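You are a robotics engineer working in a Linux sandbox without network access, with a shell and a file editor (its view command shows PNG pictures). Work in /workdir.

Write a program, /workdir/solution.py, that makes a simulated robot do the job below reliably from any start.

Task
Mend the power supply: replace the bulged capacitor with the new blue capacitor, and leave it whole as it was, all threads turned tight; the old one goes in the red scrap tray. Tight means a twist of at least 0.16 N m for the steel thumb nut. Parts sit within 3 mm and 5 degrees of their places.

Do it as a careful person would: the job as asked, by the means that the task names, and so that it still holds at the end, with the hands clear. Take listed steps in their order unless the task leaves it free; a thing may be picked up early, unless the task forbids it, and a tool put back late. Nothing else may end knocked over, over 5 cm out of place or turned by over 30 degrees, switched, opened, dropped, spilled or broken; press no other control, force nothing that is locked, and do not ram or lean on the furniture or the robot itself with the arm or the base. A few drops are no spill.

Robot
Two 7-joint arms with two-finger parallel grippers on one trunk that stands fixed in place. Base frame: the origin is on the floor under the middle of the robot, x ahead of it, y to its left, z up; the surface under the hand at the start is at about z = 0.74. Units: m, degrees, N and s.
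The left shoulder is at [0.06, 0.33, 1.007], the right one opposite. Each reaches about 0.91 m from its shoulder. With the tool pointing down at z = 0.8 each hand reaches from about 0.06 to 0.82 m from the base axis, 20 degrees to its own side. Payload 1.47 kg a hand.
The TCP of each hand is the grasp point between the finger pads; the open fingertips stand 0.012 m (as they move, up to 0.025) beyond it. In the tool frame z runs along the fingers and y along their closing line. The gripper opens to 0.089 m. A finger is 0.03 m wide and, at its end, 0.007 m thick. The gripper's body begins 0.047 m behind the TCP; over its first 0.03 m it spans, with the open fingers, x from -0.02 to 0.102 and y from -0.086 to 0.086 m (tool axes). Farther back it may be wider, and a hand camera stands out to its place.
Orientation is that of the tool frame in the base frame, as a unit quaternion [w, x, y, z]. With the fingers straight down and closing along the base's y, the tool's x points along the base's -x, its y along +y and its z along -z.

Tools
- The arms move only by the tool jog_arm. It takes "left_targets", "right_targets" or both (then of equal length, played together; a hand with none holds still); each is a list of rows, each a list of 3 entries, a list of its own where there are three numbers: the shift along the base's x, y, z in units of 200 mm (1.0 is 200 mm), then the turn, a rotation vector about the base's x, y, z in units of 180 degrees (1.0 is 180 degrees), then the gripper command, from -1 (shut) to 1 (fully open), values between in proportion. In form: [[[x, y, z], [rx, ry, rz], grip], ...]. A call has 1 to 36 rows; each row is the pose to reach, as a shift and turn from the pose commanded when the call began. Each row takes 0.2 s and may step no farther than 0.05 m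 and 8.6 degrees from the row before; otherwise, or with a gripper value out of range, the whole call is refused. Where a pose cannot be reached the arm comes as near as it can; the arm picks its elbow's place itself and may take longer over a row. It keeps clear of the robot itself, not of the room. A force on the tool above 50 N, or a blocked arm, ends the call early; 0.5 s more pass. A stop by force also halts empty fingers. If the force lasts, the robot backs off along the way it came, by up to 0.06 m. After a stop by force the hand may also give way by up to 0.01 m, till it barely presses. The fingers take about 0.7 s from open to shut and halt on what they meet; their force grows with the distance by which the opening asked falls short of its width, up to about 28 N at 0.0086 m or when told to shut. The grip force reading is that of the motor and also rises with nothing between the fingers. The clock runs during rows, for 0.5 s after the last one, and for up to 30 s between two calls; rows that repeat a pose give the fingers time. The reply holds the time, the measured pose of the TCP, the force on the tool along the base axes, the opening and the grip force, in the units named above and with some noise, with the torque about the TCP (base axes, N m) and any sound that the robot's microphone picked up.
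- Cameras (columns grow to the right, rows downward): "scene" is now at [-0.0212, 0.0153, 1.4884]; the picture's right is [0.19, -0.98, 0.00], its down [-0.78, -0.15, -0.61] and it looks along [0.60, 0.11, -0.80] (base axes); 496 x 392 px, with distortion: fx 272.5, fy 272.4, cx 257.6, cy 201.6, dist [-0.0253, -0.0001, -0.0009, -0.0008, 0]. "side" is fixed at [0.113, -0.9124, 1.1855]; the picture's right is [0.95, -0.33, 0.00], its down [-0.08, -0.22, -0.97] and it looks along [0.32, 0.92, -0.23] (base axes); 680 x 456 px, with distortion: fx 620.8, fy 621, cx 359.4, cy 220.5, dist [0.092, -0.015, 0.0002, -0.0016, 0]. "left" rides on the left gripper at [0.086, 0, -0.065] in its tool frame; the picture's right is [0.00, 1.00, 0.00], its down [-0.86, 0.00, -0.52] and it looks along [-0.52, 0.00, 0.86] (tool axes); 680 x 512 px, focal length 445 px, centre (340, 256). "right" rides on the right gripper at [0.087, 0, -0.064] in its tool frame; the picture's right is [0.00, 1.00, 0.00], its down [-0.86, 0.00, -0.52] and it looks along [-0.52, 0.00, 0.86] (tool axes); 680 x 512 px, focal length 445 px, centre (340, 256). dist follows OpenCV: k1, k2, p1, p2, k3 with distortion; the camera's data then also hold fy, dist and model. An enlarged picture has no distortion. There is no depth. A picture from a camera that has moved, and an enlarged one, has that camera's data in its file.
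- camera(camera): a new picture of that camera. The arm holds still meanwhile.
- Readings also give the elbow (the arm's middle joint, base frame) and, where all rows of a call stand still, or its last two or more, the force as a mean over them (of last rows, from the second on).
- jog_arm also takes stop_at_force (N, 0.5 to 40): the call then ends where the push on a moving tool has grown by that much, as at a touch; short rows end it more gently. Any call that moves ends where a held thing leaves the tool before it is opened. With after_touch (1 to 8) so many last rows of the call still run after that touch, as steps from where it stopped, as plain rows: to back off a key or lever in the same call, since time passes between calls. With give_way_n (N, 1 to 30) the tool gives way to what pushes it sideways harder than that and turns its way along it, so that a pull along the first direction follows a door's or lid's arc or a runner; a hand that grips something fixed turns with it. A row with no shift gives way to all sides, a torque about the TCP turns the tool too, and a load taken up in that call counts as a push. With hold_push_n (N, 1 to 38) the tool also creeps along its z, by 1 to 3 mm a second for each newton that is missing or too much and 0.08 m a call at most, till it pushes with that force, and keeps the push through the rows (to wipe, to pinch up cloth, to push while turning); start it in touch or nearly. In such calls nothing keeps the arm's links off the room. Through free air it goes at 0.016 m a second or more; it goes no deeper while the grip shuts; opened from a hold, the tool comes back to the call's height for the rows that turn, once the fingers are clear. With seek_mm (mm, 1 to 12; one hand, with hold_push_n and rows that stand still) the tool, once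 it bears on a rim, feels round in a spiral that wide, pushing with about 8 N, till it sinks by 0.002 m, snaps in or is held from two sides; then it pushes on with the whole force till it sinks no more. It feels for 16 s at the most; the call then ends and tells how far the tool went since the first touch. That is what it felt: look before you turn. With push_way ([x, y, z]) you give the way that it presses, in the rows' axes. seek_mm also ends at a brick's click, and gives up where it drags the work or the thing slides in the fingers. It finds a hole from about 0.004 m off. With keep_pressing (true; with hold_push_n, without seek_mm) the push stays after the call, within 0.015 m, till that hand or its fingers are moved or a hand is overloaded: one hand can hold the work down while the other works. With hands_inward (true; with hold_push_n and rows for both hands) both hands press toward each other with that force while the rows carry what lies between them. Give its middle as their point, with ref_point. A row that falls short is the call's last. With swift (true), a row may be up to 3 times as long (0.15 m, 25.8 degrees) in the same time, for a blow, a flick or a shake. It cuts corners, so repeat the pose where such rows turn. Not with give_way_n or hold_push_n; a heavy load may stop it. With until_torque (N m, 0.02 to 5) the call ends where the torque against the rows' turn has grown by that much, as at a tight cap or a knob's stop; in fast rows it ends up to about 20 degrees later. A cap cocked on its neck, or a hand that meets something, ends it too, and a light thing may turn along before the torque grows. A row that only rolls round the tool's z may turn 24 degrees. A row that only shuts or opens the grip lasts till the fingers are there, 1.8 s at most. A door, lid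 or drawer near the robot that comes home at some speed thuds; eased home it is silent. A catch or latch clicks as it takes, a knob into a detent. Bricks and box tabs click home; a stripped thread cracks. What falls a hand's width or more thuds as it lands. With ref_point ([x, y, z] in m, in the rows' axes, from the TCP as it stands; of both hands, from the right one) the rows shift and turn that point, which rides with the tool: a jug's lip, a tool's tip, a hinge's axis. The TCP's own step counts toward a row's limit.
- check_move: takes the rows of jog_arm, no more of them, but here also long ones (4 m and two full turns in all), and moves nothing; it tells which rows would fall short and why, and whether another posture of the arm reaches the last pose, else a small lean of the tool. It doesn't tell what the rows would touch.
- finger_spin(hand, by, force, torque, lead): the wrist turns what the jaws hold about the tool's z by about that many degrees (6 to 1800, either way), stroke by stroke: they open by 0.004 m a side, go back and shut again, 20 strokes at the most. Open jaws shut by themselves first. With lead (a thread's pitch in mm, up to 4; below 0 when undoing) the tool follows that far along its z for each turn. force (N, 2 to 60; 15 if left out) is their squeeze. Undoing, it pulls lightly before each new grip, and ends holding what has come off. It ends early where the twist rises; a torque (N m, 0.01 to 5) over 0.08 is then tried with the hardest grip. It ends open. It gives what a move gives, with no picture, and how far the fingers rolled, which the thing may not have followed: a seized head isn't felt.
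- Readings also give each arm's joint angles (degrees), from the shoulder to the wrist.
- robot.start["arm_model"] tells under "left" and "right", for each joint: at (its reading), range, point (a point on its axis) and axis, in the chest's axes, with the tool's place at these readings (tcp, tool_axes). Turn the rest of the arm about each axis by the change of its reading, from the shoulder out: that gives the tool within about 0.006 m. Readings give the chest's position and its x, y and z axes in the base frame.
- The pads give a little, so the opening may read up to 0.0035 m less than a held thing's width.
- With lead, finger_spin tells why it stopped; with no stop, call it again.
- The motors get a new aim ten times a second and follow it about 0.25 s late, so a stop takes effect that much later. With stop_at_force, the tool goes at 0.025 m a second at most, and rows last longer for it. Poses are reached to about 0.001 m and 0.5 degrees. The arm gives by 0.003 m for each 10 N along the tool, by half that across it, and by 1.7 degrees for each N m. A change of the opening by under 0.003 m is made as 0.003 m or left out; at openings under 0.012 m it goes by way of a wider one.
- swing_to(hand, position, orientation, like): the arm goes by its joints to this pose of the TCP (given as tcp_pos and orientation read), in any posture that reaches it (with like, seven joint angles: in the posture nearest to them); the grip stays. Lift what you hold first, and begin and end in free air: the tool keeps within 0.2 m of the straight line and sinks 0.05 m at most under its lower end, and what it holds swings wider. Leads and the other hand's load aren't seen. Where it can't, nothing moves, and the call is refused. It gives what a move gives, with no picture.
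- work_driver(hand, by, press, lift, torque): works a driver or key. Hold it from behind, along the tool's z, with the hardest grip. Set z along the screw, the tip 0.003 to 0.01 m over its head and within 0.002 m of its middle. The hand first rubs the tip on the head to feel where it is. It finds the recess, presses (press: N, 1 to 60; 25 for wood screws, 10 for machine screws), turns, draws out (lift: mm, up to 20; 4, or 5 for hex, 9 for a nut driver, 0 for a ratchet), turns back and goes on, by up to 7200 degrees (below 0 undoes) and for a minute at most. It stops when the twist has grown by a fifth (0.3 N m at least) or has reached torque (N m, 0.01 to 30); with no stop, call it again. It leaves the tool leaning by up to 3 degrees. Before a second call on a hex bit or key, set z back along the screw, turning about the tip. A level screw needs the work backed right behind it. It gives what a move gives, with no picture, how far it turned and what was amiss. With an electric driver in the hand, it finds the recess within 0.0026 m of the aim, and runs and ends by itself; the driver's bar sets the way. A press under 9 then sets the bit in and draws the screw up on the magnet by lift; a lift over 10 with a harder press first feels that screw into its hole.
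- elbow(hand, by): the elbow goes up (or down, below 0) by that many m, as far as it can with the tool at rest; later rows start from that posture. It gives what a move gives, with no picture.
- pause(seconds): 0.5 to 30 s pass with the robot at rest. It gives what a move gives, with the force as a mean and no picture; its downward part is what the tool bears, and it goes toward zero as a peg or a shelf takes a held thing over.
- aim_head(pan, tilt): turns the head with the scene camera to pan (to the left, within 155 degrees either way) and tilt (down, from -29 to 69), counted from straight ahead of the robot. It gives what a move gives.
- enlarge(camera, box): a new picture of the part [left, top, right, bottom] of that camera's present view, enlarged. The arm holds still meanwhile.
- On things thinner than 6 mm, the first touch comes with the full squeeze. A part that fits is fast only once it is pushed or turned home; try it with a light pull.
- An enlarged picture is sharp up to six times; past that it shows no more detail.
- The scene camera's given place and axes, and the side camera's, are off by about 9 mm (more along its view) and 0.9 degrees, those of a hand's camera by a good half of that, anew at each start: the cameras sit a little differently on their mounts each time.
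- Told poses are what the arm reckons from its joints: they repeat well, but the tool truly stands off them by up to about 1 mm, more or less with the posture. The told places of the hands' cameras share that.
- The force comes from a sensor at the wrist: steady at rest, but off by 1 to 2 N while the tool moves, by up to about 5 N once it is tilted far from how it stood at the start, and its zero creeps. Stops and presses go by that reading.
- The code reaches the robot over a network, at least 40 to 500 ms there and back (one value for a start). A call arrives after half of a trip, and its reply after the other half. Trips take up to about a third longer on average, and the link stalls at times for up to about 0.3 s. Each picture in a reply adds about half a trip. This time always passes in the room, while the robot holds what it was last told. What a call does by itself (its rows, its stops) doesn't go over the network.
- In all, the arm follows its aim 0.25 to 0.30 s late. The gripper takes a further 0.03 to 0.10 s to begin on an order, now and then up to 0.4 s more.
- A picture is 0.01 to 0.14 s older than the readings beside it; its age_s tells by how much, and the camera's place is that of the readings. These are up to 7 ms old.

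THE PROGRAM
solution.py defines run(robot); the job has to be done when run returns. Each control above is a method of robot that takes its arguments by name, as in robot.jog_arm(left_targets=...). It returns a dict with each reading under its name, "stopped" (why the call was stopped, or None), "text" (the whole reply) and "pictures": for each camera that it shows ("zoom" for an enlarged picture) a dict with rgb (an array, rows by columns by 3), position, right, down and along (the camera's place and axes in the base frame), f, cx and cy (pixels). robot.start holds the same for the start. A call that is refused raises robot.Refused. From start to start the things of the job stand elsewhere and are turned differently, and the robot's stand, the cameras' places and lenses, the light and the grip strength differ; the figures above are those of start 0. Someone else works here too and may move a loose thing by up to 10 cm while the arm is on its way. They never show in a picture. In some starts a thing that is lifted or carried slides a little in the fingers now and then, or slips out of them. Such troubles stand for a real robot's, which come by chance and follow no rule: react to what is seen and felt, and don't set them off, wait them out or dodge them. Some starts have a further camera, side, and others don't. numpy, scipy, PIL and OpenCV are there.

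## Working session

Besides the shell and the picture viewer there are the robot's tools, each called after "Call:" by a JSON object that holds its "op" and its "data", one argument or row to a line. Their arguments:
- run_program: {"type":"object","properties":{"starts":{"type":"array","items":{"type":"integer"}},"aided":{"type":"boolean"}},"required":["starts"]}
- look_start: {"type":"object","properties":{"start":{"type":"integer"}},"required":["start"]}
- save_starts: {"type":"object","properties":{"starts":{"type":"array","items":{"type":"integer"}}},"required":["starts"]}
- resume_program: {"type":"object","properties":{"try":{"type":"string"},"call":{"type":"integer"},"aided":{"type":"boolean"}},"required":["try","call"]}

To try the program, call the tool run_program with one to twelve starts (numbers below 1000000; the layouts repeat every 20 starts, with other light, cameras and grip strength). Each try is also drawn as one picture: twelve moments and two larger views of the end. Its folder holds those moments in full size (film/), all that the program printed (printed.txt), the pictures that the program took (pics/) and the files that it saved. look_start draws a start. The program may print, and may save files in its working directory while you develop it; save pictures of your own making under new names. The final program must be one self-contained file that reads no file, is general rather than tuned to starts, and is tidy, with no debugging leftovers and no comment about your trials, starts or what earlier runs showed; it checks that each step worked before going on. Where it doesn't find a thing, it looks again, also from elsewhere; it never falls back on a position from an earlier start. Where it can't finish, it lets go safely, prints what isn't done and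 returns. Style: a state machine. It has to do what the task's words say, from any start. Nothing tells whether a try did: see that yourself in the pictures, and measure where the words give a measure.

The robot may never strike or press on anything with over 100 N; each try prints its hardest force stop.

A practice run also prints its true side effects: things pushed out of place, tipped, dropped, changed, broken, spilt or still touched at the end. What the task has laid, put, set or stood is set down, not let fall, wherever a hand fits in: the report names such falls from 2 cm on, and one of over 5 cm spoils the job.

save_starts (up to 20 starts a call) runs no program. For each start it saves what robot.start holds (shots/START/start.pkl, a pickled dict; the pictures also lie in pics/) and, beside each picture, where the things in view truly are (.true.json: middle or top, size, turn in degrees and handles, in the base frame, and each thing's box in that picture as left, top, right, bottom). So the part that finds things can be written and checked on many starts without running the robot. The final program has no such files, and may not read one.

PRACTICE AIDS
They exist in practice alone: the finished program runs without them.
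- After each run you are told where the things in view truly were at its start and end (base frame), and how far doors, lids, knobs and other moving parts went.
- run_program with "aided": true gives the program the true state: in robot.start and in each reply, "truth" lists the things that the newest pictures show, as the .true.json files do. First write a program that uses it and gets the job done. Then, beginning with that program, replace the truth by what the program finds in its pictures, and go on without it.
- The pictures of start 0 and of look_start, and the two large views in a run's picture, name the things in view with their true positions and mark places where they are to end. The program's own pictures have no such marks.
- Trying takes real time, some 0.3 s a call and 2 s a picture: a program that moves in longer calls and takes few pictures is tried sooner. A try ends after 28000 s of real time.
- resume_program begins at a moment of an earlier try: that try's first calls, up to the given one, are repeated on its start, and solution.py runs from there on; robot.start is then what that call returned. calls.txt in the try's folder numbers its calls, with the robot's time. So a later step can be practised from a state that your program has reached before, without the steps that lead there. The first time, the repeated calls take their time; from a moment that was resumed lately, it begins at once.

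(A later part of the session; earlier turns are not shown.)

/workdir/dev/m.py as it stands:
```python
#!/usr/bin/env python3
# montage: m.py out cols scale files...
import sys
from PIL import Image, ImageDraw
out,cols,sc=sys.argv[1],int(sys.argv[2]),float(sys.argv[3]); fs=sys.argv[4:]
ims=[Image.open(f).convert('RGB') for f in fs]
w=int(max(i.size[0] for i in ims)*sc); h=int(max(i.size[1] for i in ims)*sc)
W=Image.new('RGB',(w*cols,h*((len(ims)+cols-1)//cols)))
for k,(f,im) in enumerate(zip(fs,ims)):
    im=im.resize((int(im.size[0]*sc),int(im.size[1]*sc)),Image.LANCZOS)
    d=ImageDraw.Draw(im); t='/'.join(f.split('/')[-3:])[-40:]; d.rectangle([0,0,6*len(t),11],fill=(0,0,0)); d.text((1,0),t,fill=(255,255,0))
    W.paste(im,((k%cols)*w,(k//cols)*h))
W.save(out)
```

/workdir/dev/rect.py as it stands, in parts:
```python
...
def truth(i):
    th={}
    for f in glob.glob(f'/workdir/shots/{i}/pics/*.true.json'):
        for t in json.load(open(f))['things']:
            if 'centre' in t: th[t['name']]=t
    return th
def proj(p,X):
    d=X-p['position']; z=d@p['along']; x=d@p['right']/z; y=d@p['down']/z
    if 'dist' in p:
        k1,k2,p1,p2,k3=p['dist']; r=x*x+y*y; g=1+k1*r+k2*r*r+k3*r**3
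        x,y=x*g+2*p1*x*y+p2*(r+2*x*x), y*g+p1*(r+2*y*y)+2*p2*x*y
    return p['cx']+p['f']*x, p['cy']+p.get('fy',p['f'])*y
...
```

View /workdir/dev/v.png

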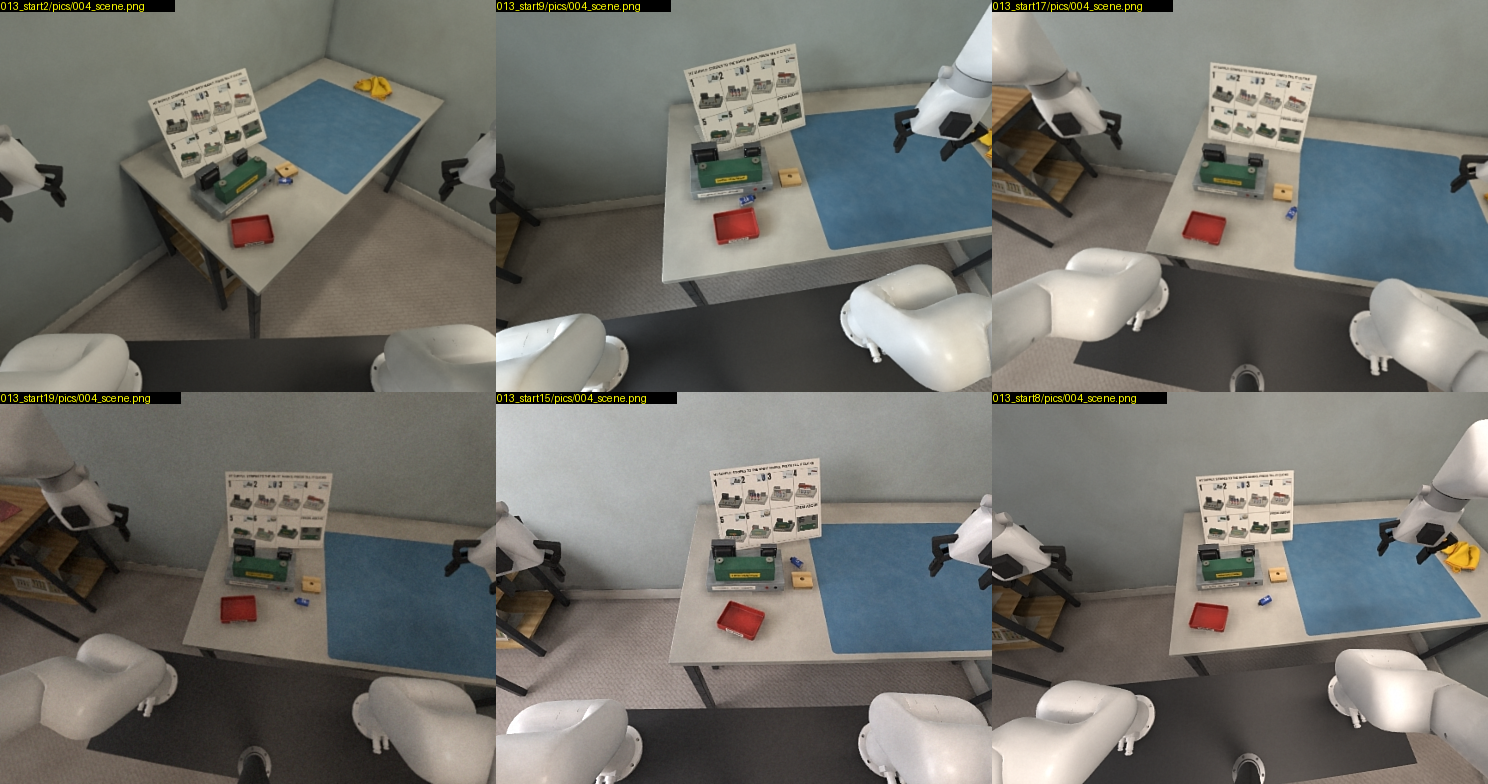

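View /workdir/dev/v2.png

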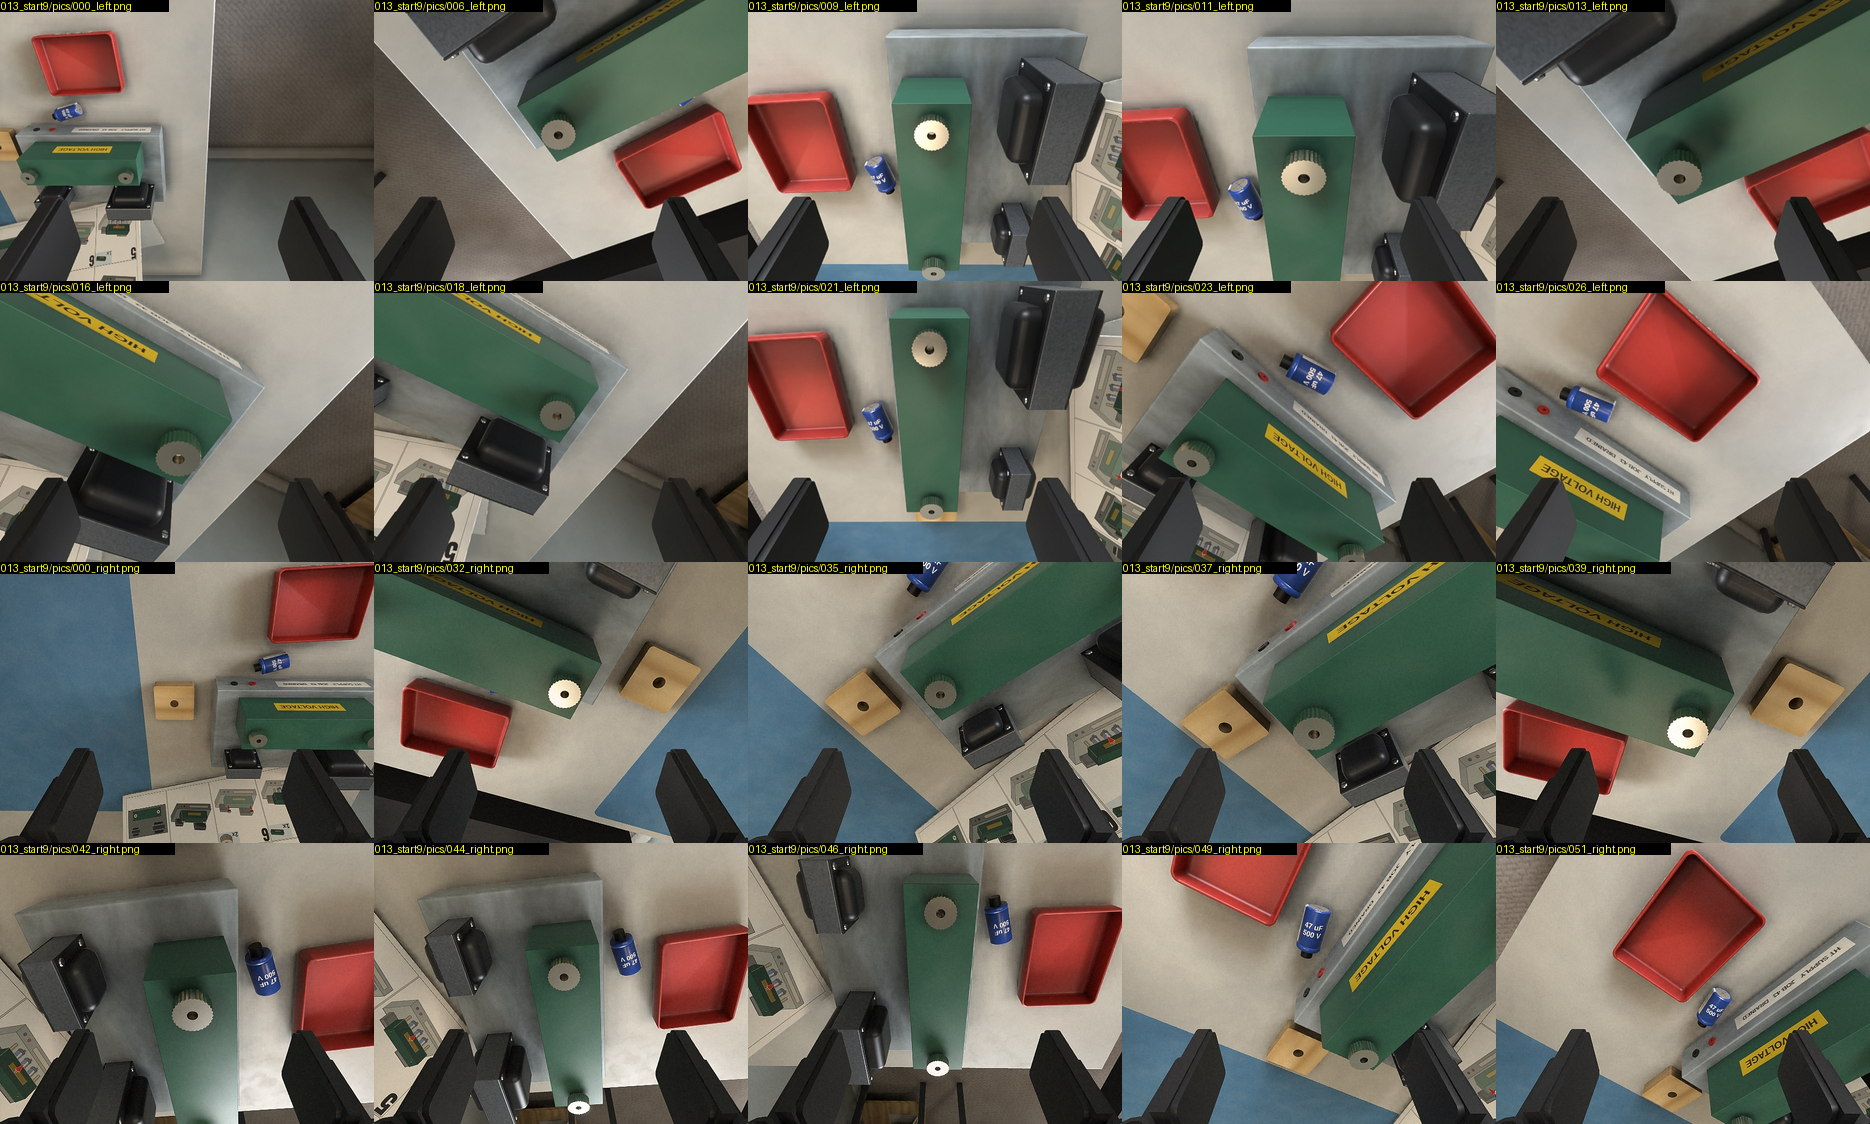

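```bash
cd /workdir && ls runs/00[4-9]_start0/*.png runs/01[0-2]_start0/*.png | tr '\n' ' '; echo; for r in 004 005 006 007 009 010 011 012; do echo $r $(ls runs/${r}_start0/pics/*.png | xargs -n1 basename | tr '\n' ' '); done
```

```text
runs/004_start0/cover_bare.png runs/004_start0/film.png runs/004_start0/nut_table.png runs/005_start0/cover_bare.png runs/005_start0/cover_held.png runs/005_start0/cover_side.png runs/005_start0/cover_up.png runs/005_start0/film.png runs/005_start0/strip.png runs/005_start0/strip_side.png runs/005_start0/stud1.png runs/005_start0/stud_side.png runs/006_start0/bar.png runs/006_start0/bar_held.png runs/006_start0/bar_table.png runs/006_start0/bar_up.png runs/006_start0/caps.png runs/006_start0/caps_side.png runs/006_start0/caps_z.png runs/006_start0/film.png runs/006_start0/strip_held.png runs/006_start0/strip_side.png runs/006_start0/strip_up.png runs/007_start0/film.png runs/007_start0/new.png runs/007_start0/new_z.png runs/007_start0/old_held.png runs/007_start0/old_side.png runs/007_start0/old_tray.png runs/007_start0/old_up.png runs/007_start0/socket.png runs/007_start0/socket_side.png runs/007_start0/socket_z.png runs/007_start0/socket_z2.png runs/008_start0/film.png runs/008_start0/g_27.png runs/008_start0/g_40.png runs/008_start0/g_open.png runs/008_start0/g_side.png runs/008_start0/lying_held.png runs/008_start0/relaid.png runs/009_start0/film.png runs/009_start0/t0.png runs/009_start0/t1.png runs/009_start0/t2.png runs/009_start0/t3.png runs/009_start0/t4.png runs/009_start0/t5.png runs/009_start0/t6.png runs/009_start0/t_side.png runs/009_start0/t_side2.png runs/010_start0/film.png runs/010_start0/i0.png runs/010_start0/i1.png runs/010_start0/i2.png runs/010_start0/n0.png runs/010_start0/r_bar.png runs/010_start0/r_cover.png runs/010_start0/r_strip.png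 runs/011_start0/film.png runs/011_start0/i2.png runs/012_start0/film.png 
004 041_left.png 049_left.png 073_left.png 074_left.png
005 075_left.png 076_left.png 077_zoom.png 078_side.png 079_zoom.png 082_left.png 086_left.png 087_side.png 088_zoom.png 099_left.png 100_side.png 101_zoom.png
006 103_zoom.png 149_left.png 150_side.png 151_zoom.png 153_left.png 164_left.png 171_left.png 173_left.png 181_left.png 185_left.png 186_left.png 187_zoom.png 188_side.png 189_zoom.png
007 191_zoom.png 197_left.png 208_left.png 209_side.png 210_zoom.png 216_left.png 218_left.png 219_left.png 220_zoom.png 222_left.png 223_zoom.png 224_side.png 225_zoom.png 229_right.png 230_right.png 231_zoom.png
009 266_right.png 268_right.png 274_right.png 282_right.png 285_right.png 287_right.png 289_right.png 291_right.png 293_right.png 295_right.png 297_right.png 299_side.png 300_zoom.png 302_right.png 305_right.png 306_side.png 307_zoom.png 310_right.png 312_right.png 314_right.png 315_right.png 316_zoom.png
010 318_zoom.png 324_right.png 331_right.png 343_right.png 346_right.png 348_scene.png 349_side.png 363_left.png 367_left.png 368_scene.png 369_side.png 382_left.png 386_left.png 387_scene.png 388_side.png 402_left.png 406_left.png 422_left.png
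011 335_right.png 337_right.png 339_right.png 341_right.png 343_right.png 346_right.png 349_right.png
012 426_left.png 428_left.png 434_left.png 439_left.png 444_left.png 449_left.png 454_left.png 460_left.png 465_left.png 470_left.png 481_left.png
```

```bash
cd /workdir/runs && python3 ../dev/m.py ../dev/v.png 4 0.7 004_start0/{cover_bare,nut_table}.png 005_start0/{cover_held,strip}.png 006_start0/{strip_held,bar,bar_held,bar_table,caps}.png 007_start0/{socket,old_held,new}.png 009_start0/{t4,t6}.png 010_start0/{i0,i2}.png
```

```text
(no output)
```

View /workdir/dev/v.png

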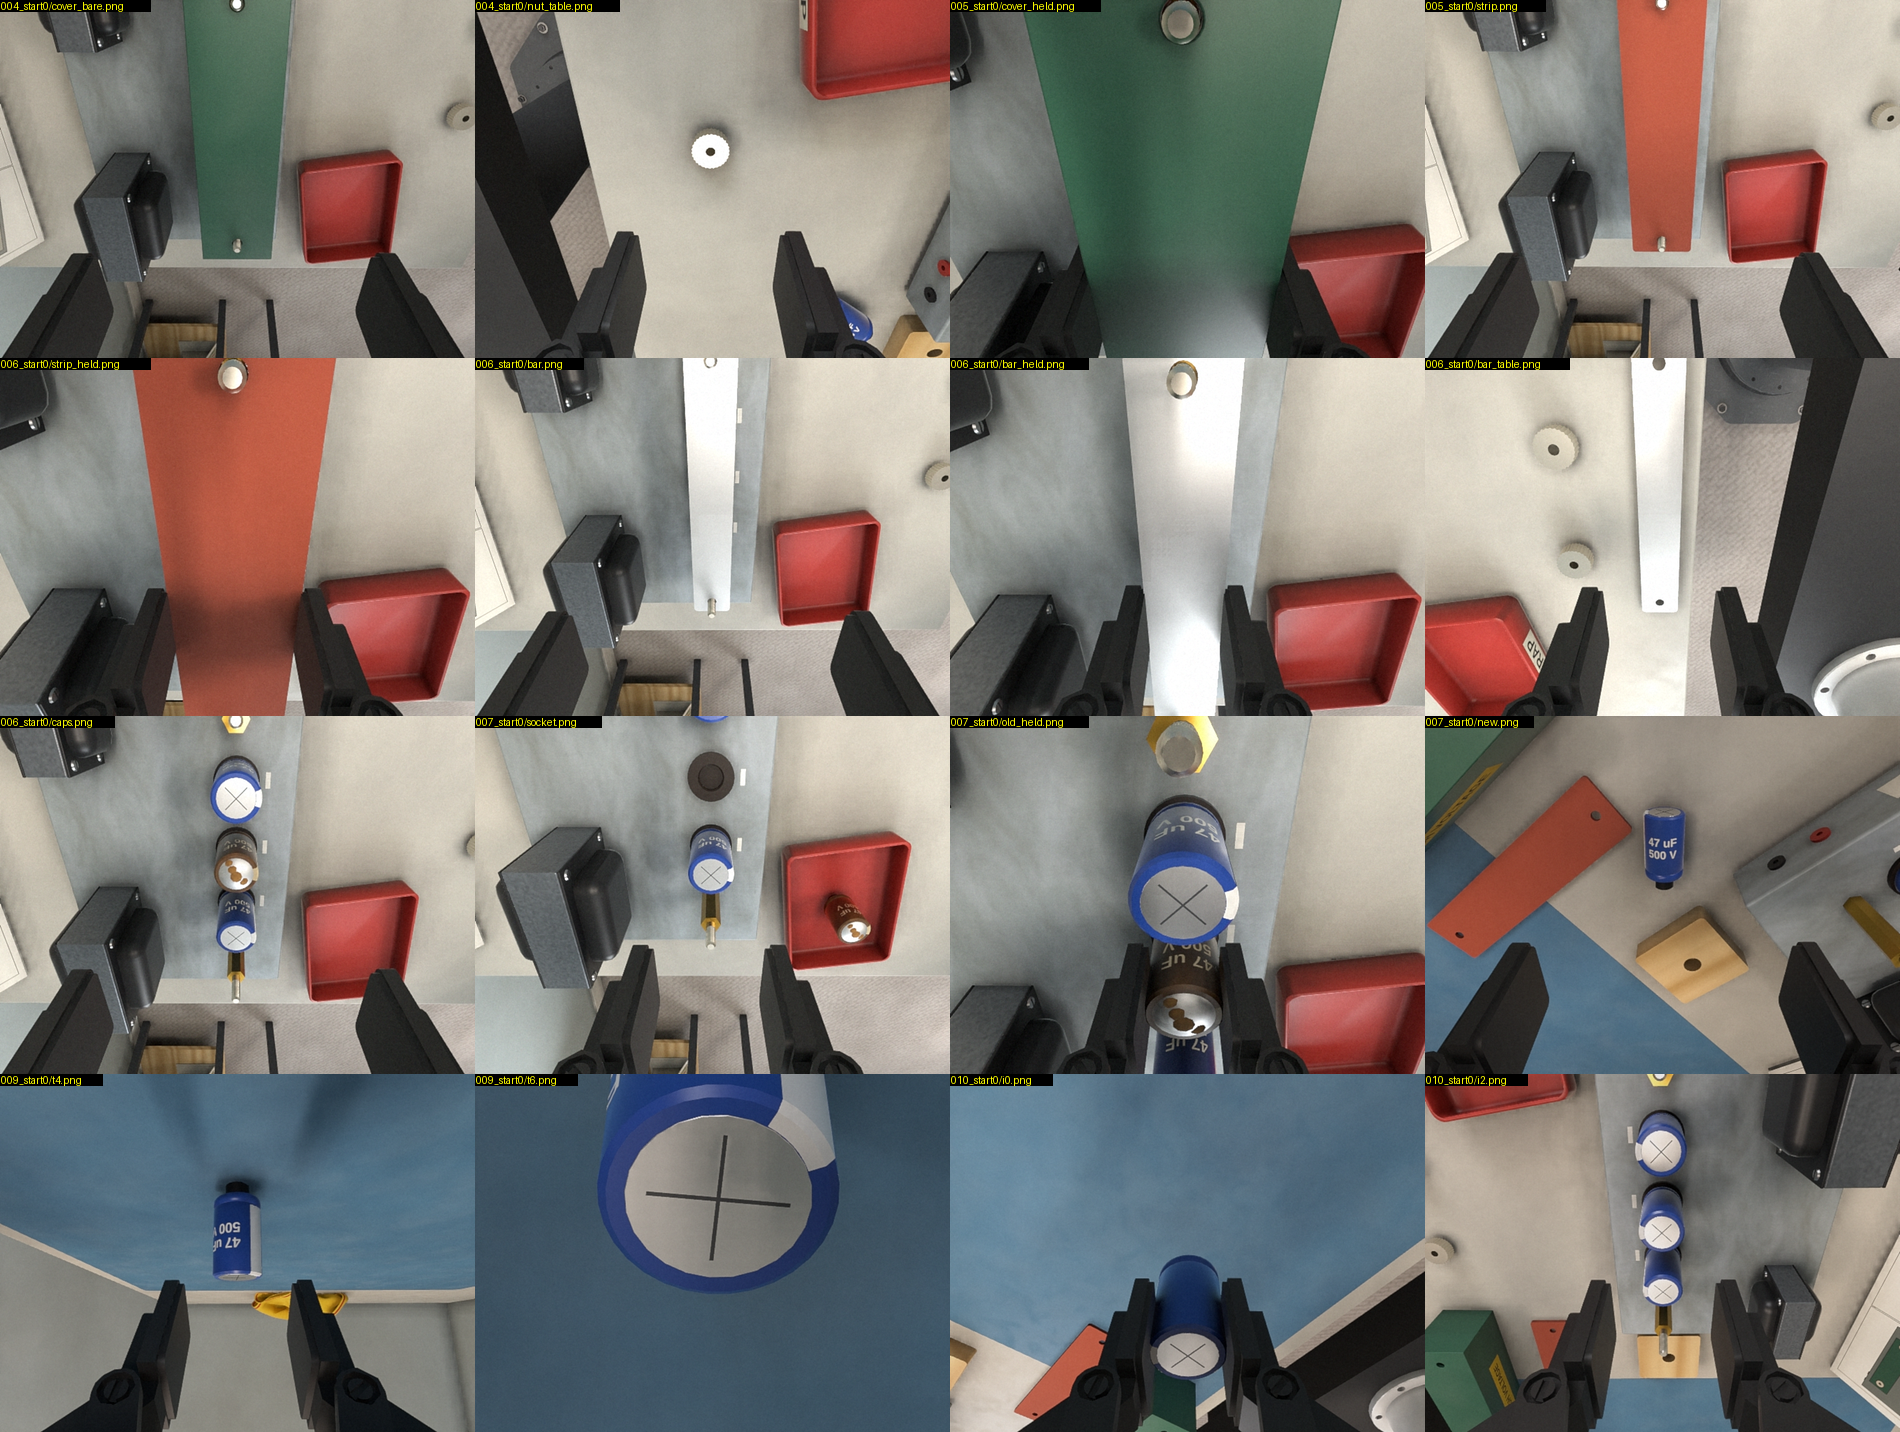

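```bash
cd /workdir && cat > dev/col.py <<'EOF'
import pickle,json,glob,numpy as np,cv2,sys
sys.path.insert(0,'/workdir/dev')
from rect import truth,proj
def at(p,X):
    u,v=proj(p,np.array(X,float)); h,w=p['rgb'].shape[:2]
    if not(3<u<w-3 and 3<v<h-3): return None
    return np.median(p['rgb'][int(v)-1:int(v)+2,int(u)-1:int(u)+2].reshape(-1,3),0)
for i in range(20):
    d=pickle.load(open(f'/workdir/shots/{i}/start.pkl','rb')); T=truth(i)
    c=T['green capacitor cover']; a=np.radians(c['yaw']); e=np.array([np.cos(a),np.sin(a),0]); n=np.array([-e[1],e[0],0]); C=np.array([*c['centre'][:2],0.74])
    for cam in ('scene','right'):
        p=d['pictures'][cam]; out=[]
        for name,X in (('cov',C+[0,0,.111]),('tray',T['red scrap tray']['centre']),('blk',np.array(T['small plywood block']['centre'])+e*0.018+[0,0,.009]),('mat',C+e*.34-n*.1),('bench',C-e*0.19-n*.1)):
            v=at(p,X)
            if v is not None:
                h=cv2.cvtColor(np.float32(v/255)[None,None],cv2.COLOR_RGB2HSV)[0,0]; out.append(f'{name} {h[0]:3.0f} {h[1]:.2f} {h[2]:.2f}')
        print(i,cam,' | '.join(out))
EOF
python3 dev/col.py; python3 - <<'EOF'
import json,glob
for t in json.load(open('/workdir/shots/2/pics/000_scene.true.json' if glob.glob('/workdir/shots/2/pics/000_scene.true.json') else glob.glob('/workdir/shots/2/pics/*scene*.true.json')[0]))['things']: print(t)
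import pickle
R=[]
with open('/workdir/runs/013_start2/rec.pkl','rb') as f:
    while True:
        try: R.append(pickle.load(f))
        except EOFError: break
print(R[5][0],R[5][2].keys()); print(R[5][2]['pictures']); print(R[5][2]['truth'][:3]); print(R[4][2]['text'])
EOF
```

```text
0 scene cov 151 0.43 0.32 | tray   3 0.72 0.54 | blk  38 0.39 0.70 | mat 204 0.43 0.48 | bench   7 0.84 0.33
0 right cov 143 0.39 0.31 | blk  33 0.46 0.69 | mat 205 0.36 0.47
1 scene cov 143 0.39 0.31 | tray   4 0.65 0.50 | blk  33 0.51 0.75 | mat 206 0.36 0.51 | bench  32 0.17 0.55
1 right cov 142 0.39 0.32 | tray   5 0.72 0.55 | blk  32 0.45 0.87 | mat 206 0.35 0.53
{'name': 'green capacitor cover', 'centre': [0.658, 0.042, 0.821], 'size': [0.2, 0.056, 0.06], 'yaw': -45.0, 'tilt': 0, 'foot_top_z': [0.791, 0.851], 'box': [214, 156, 267, 205]}
{'name': 'blue capacitor', 'centre': [0.713, -0.123, 0.753], 'size': [0.027, 0.027, 0.054], 'yaw': -180.0, 'tilt': 90, 'foot_top_z': [0.737, 0.769], 'box': [278, 177, 293, 185]}
{'name': 'steel thumb nut', 'centre': [0.6, 0.1, 0.858], 'size': [0.024, 0.024, 0.014], 'yaw': -45.0, 'tilt': 0, 'foot_top_z': [0.851, 0.865], 'box': [219, 180, 227, 188]}
{'name': 'steel thumb nut', 'centre': [0.716, -0.016, 0.858], 'size': [0.024, 0.024, 0.014], 'yaw': -45.0, 'tilt': 0, 'foot_top_z': [0.851, 0.865], 'box': [254, 157, 261, 163]}
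{'name': 'red scrap tray', 'top': [0.487, 0.008, 0.744], 'size': [0.12, 0.09], 'yaw': -81.0}
{'name': 'red scrap tray', 'centre': [0.487, 0.008, 0.754], 'size': [0.13, 0.1, 0.028], 'yaw': -81.0, 'tilt': 0, 'foot_top_z': [0.74, 0.768], 'box': [230, 215, 274, 248]}
jog_arm dict_keys(['stopped', 'text', 't', 'left_tcp_pos', 'left_orientation', 'left_force', 'left_wrist_torque', 'left_gripper_width', 'left_gripper_force', 'left_joint angles', 'left_elbow', 'right_tcp_pos', 'right_orientation', 'right_force', 'right_wrist_torque', 'right_gripper_width', 'right_gripper_force', 'right_joint angles', 'right_elbow', "left joints allow a turn about the tool's z of", 'chest position', 'chest axes', 'head pan, tilt', 'truth', 'pictures'])
{}
[{'name': 'green capacitor cover', 'centre': [0.658, 0.042, 0.821], 'size': [0.2, 0.056, 0.06], 'yaw': -45.0, 'tilt': 0, 'foot_top_z': [0.791, 0.851]}, {'name': 'blue capacitor', 'centre': [0.713, -0.123, 0.753], 'size': [0.027, 0.027, 0.054], 'yaw': -180.0, 'tilt': 90, 'foot_top_z': [0.737, 0.769]}, {'name': 'steel thumb nut', 'centre': [0.6, 0.1, 0.858], 'size': [0.024, 0.024, 0.014], 'yaw': -45.0, 'tilt': 0, 'foot_top_z': [0.851, 0.865]}]
takenTraceback (most recent call last):
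  File "/workdir/dev/col.py", line 13, in <module>
    for name,X in (('cov',C+[0,0,.111]),('tray',T['red scrap tray']['centre']),('blk',np.array(T['small plywood block']['centre'])+e*0.018+[0,0,.009]),('mat',C+e*.34-n*.1),('bench',C-e*0.19-n*.1)):
                                                                                               ~^^^^^^^^^^^^^^^^^^^^^^^
KeyError: 'small plywood block'
```

```bash
cd /workdir && sed -i "s/('blk',np.array(T\['small plywood block'\]\['centre'\])+e\*0.018+\[0,0,.009\])/('blk',np.array(T.get('small plywood block',{'centre':[9,9,9]})['centre'])+e*0.018+[0,0,.009])/; s/C-e\*0.19-n\*.1/C-e*0.19-n*.0/" dev/col.py && python3 dev/col.py; python3 - <<'EOF'
import sys; sys.path.insert(0,'/workdir/dev')
from rect import *
for i in range(20):
    T=truth(i); c=T['green capacitor cover']; a=np.radians(c['yaw']); e=np.array([np.cos(a),np.sin(a),0]); n=np.array([-e[1],e[0],0]); C=np.array(c['centre'])
    s=f"{i} cov {C[:2]} {c['yaw']}"
    for k in ('blue capacitor','red scrap tray','small plywood block','power supply leaflet'):
        if k in T:
            d=np.array(T[k]['centre'])-C; s+=f" | {k.split()[-1]} {d@e:.3f} {d@n:.3f} {(T[k]['yaw']-c['yaw']+180)%360-180:.0f}"
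    print(s)
print(T['power supply leaflet'], T['power supply chassis'])
EOF
```

```text
0 scene cov 151 0.43 0.32 | tray   3 0.72 0.54 | blk  38 0.39 0.70 | mat 204 0.43 0.48 | bench  49 0.10 0.64
0 right cov 143 0.39 0.31 | blk  33 0.46 0.69 | mat 205 0.36 0.47
1 scene cov 143 0.39 0.31 | tray   4 0.65 0.50 | blk  33 0.51 0.75 | mat 206 0.36 0.51 | bench  32 0.18 0.58
1 right cov 142 0.39 0.32 | tray   5 0.72 0.55 | blk  32 0.45 0.87 | mat 206 0.35 0.53 | bench  29 0.19 0.61
2 scene cov 139 0.39 0.31 | tray   5 0.67 0.49 | mat  60 0.05 0.48 | bench  43 0.17 0.48
2 right cov 139 0.38 0.33 | tray   5 0.75 0.52 | mat 200 0.36 0.51
3 scene cov 145 0.41 0.37 | tray   3 0.68 0.64 | blk  34 0.41 0.87 | mat 204 0.40 0.57 | bench  38 0.13 0.66
3 right cov 149 0.42 0.40 | tray   4 0.67 0.67 | blk  35 0.39 0.92 | mat 206 0.39 0.60
4 scene cov 147 0.41 0.36 | tray   5 0.70 0.59 | blk  36 0.43 0.83 | mat 203 0.39 0.55 | bench  46 0.12 0.68
4 right cov 146 0.40 0.34 | tray   4 0.72 0.56 | blk  36 0.44 0.80 | mat 204 0.39 0.53 | bench  42 0.12 0.66
5 scene cov 144 0.37 0.37 | tray   4 0.72 0.56 | blk  30 0.12 0.33 | mat 205 0.37 0.59 | bench  34 0.15 0.72
5 right cov 144 0.39 0.33 | tray   4 0.75 0.53 | blk  34 0.44 0.86 | mat 204 0.38 0.56 | bench  37 0.16 0.64
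6 scene cov 144 0.37 0.32 | tray   5 0.73 0.54 | blk  35 0.50 0.71 | mat 204 0.36 0.47 | bench  38 0.14 0.62
6 right cov 139 0.35 0.36 | blk  34 0.47 0.91 | mat 202 0.31 0.55
7 scene cov 148 0.41 0.27 | tray   4 0.74 0.51 | blk  34 0.49 0.53 | mat 205 0.40 0.38 | bench  40 0.13 0.56
7 right cov 155 0.40 0.33 | tray   3 0.60 0.56 | blk  41 0.34 0.71 | mat 208 0.46 0.48 | bench  96 0.03 0.62
8 scene cov 143 0.38 0.37 | tray   4 0.72 0.60 | blk  34 0.46 0.91 | mat 203 0.36 0.60 | bench  31 0.15 0.69
8 right cov 146 0.41 0.38 | tray   3 0.69 0.62 | blk  33 0.44 0.91 | mat 204 0.36 0.58 | bench  34 0.14 0.69
9 scene cov 147 0.40 0.35 | tray   4 0.72 0.68 | blk  39 0.36 0.70 | mat 203 0.43 0.54 | bench  60 0.06 0.63
9 right cov 145 0.42 0.31 | tray   4 0.69 0.58 | blk  37 0.48 0.71 | mat 203 0.37 0.48
10 scene cov 140 0.38 0.31 | tray   4 0.73 0.55 | blk  35 0.47 0.79 | mat 203 0.37 0.47 | bench  38 0.15 0.58
10 right cov 143 0.39 0.36 | tray   5 0.73 0.50 | blk  35 0.45 0.93 | mat 201 0.35 0.51 | bench  39 0.14 0.67
11 scene cov 144 0.38 0.33 | tray   3 0.74 0.56 | blk  34 0.43 0.75 | mat 207 0.40 0.48 | bench  37 0.14 0.65
11 right cov 149 0.37 0.41 | blk  35 0.40 0.90 | mat 207 0.42 0.58
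12 scene cov 135 0.35 0.35 | tray   6 0.65 0.58 | mat  60 0.07 0.16 | bench  37 0.19 0.60
12 right cov 142 0.40 0.37 | tray   5 0.70 0.62 | mat 199 0.39 0.57 | bench  54 0.13 0.62
13 scene cov 144 0.36 0.42 | tray   5 0.71 0.68 | blk  40 0.25 0.68 | mat 202 0.41 0.58 | bench  51 0.11 0.73
13 right cov 149 0.41 0.40 | blk  39 0.39 0.84 | mat 203 0.43 0.57
14 scene cov 132 0.33 0.28 | tray   5 0.77 0.53 | blk  30 0.48 0.65 | mat 202 0.31 0.42 | bench  33 0.22 0.63
14 right cov 134 0.36 0.28 | blk  35 0.50 0.65 | mat 200 0.32 0.41
15 scene cov 147 0.38 0.36 | tray   4 0.72 0.61 | blk  33 0.44 0.79 | mat 207 0.40 0.53 | bench  32 0.10 0.72
15 right cov 148 0.39 0.36 | tray   4 0.71 0.60 | blk  35 0.44 0.82 | mat 206 0.40 0.55 | bench  35 0.11 0.70
16 scene cov 145 0.40 0.37 | tray   4 0.71 0.60 | blk  36 0.42 0.85 | mat 203 0.39 0.56 | bench  46 0.10 0.66
16 right cov 151 0.43 0.38 | tray   4 0.69 0.61 | blk  37 0.41 0.83 | mat 203 0.41 0.58 | bench  55 0.07 0.69
17 scene cov 144 0.39 0.33 | tray   4 0.72 0.64 | blk  36 0.44 0.69 | mat 204 0.38 0.53 | bench  39 0.13 0.67
17 right cov 147 0.36 0.33 | blk  37 0.42 0.67 | mat 206 0.37 0.53
18 scene cov 138 0.38 0.31 | tray   4 0.73 0.59 | blk  34 0.51 0.73 | mat 200 0.34 0.41 | bench  39 0.15 0.61
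18 right cov 150 0.39 0.24 | tray   3 0.69 0.48 | blk  34 0.46 0.60 | mat 212 0.40 0.38 | bench  37 0.06 0.49
19 scene cov 137 0.36 0.23 | tray   5 0.75 0.42 | blk  32 0.50 0.49 | mat 203 0.37 0.36 | bench  36 0.19 0.42
19 right cov 146 0.37 0.34 | blk  35 0.45 0.76 | mat 205 0.34 0.52
0 cov [0.545 0.165] -90.0 | capacitor 0.160 -0.088 51 | tray -0.122 -0.121 9 | block 0.205 0.005 0
1 cov [0.545 0.065] -90.0 | capacitor 0.245 0.078 59 | tray -0.008 -0.187 33 | block 0.205 0.005 0
2 cov [0.658 0.042] -45.0 | capacitor 0.156 -0.078 -135 | tray -0.097 -0.145 -36
3 cov [0.545 0.015] -90.0 | capacitor 0.167 -0.060 121 | tray 0.012 -0.183 13 | block 0.205 0.005 0
4 cov [ 0.545 -0.035] -90.0 | capacitor 0.030 -0.114 -157 | tray -0.126 -0.131 30 | block 0.205 0.005 0
5 cov [0.595 0.065] -90.0 | capacitor -0.012 -0.112 163 | tray -0.132 -0.181 -6 | block 0.205 0.005 0
6 cov [0.545 0.115] -90.0 | capacitor 0.155 -0.100 103 | tray -0.038 -0.210 -17 | block 0.205 0.005 0
7 cov [0.495 0.015] -90.0 | capacitor 0.014 -0.139 163 | tray -0.131 -0.169 -10 | block 0.205 0.005 0
8 cov [0.545 0.015] -90.0 | capacitor 0.129 -0.123 -154 | tray -0.087 -0.172 -14 | block 0.205 0.005 0
9 cov [ 0.545 -0.035] -90.0 | capacitor 0.046 -0.070 17 | tray -0.004 -0.161 3 | block 0.205 0.005 0
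10 cov [0.495 0.065] -90.0 | capacitor 0.184 -0.094 -27 | tray -0.012 -0.150 -3 | block 0.205 0.005 0
11 cov [0.495 0.065] -90.0 | capacitor 0.197 0.114 -51 | tray -0.114 -0.127 -22 | block 0.205 0.005 0
12 cov [0.658 0.042] -45.0 | capacitor 0.086 -0.117 151 | tray -0.089 -0.170 -30
13 cov [0.495 0.065] -90.0 | capacitor 0.060 -0.105 -41 | tray -0.124 -0.153 -10 | block 0.205 0.005 0
14 cov [0.545 0.165] -90.0 | capacitor 0.081 -0.099 -180 | tray -0.091 -0.207 -19 | block 0.205 0.005 0
15 cov [0.595 0.015] -90.0 | capacitor 0.193 0.094 132 | tray -0.014 -0.164 -24 | block 0.205 0.005 0
16 cov [0.545 0.015] -90.0 | capacitor 0.083 -0.093 -27 | tray -0.011 -0.204 11 | block 0.205 0.005 0
17 cov [0.495 0.165] -90.0 | capacitor 0.245 -0.081 66 | tray -0.050 -0.191 -4 | block 0.205 0.005 0
18 cov [0.495 0.015] -90.0 | capacitor 0.207 -0.090 86 | tray -0.008 -0.180 13 | block 0.205 0.005 0
19 cov [0.495 0.065] -90.0 | capacitor 0.169 -0.081 172 | tray -0.061 -0.146 12 | block 0.205 0.005 0 | leaflet 0.033 0.287 7
{'name': 'power supply leaflet', 'centre': [0.782, 0.032, 0.873], 'size': [0.42, 0.193, 0.265], 'yaw': -83.0, 'tilt': 0, 'foot_top_z': [0.74, 1.005], 'box': [0, 317, 360, 512]} {'name': 'power supply chassis', 'centre': [0.54, 0.065, 0.8], 'size': [0.27, 0.17, 0.12], 'yaw': -90.0, 'tilt': 0, 'foot_top_z': [0.74, 0.86], 'box': [16, 150, 322, 349]}
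```

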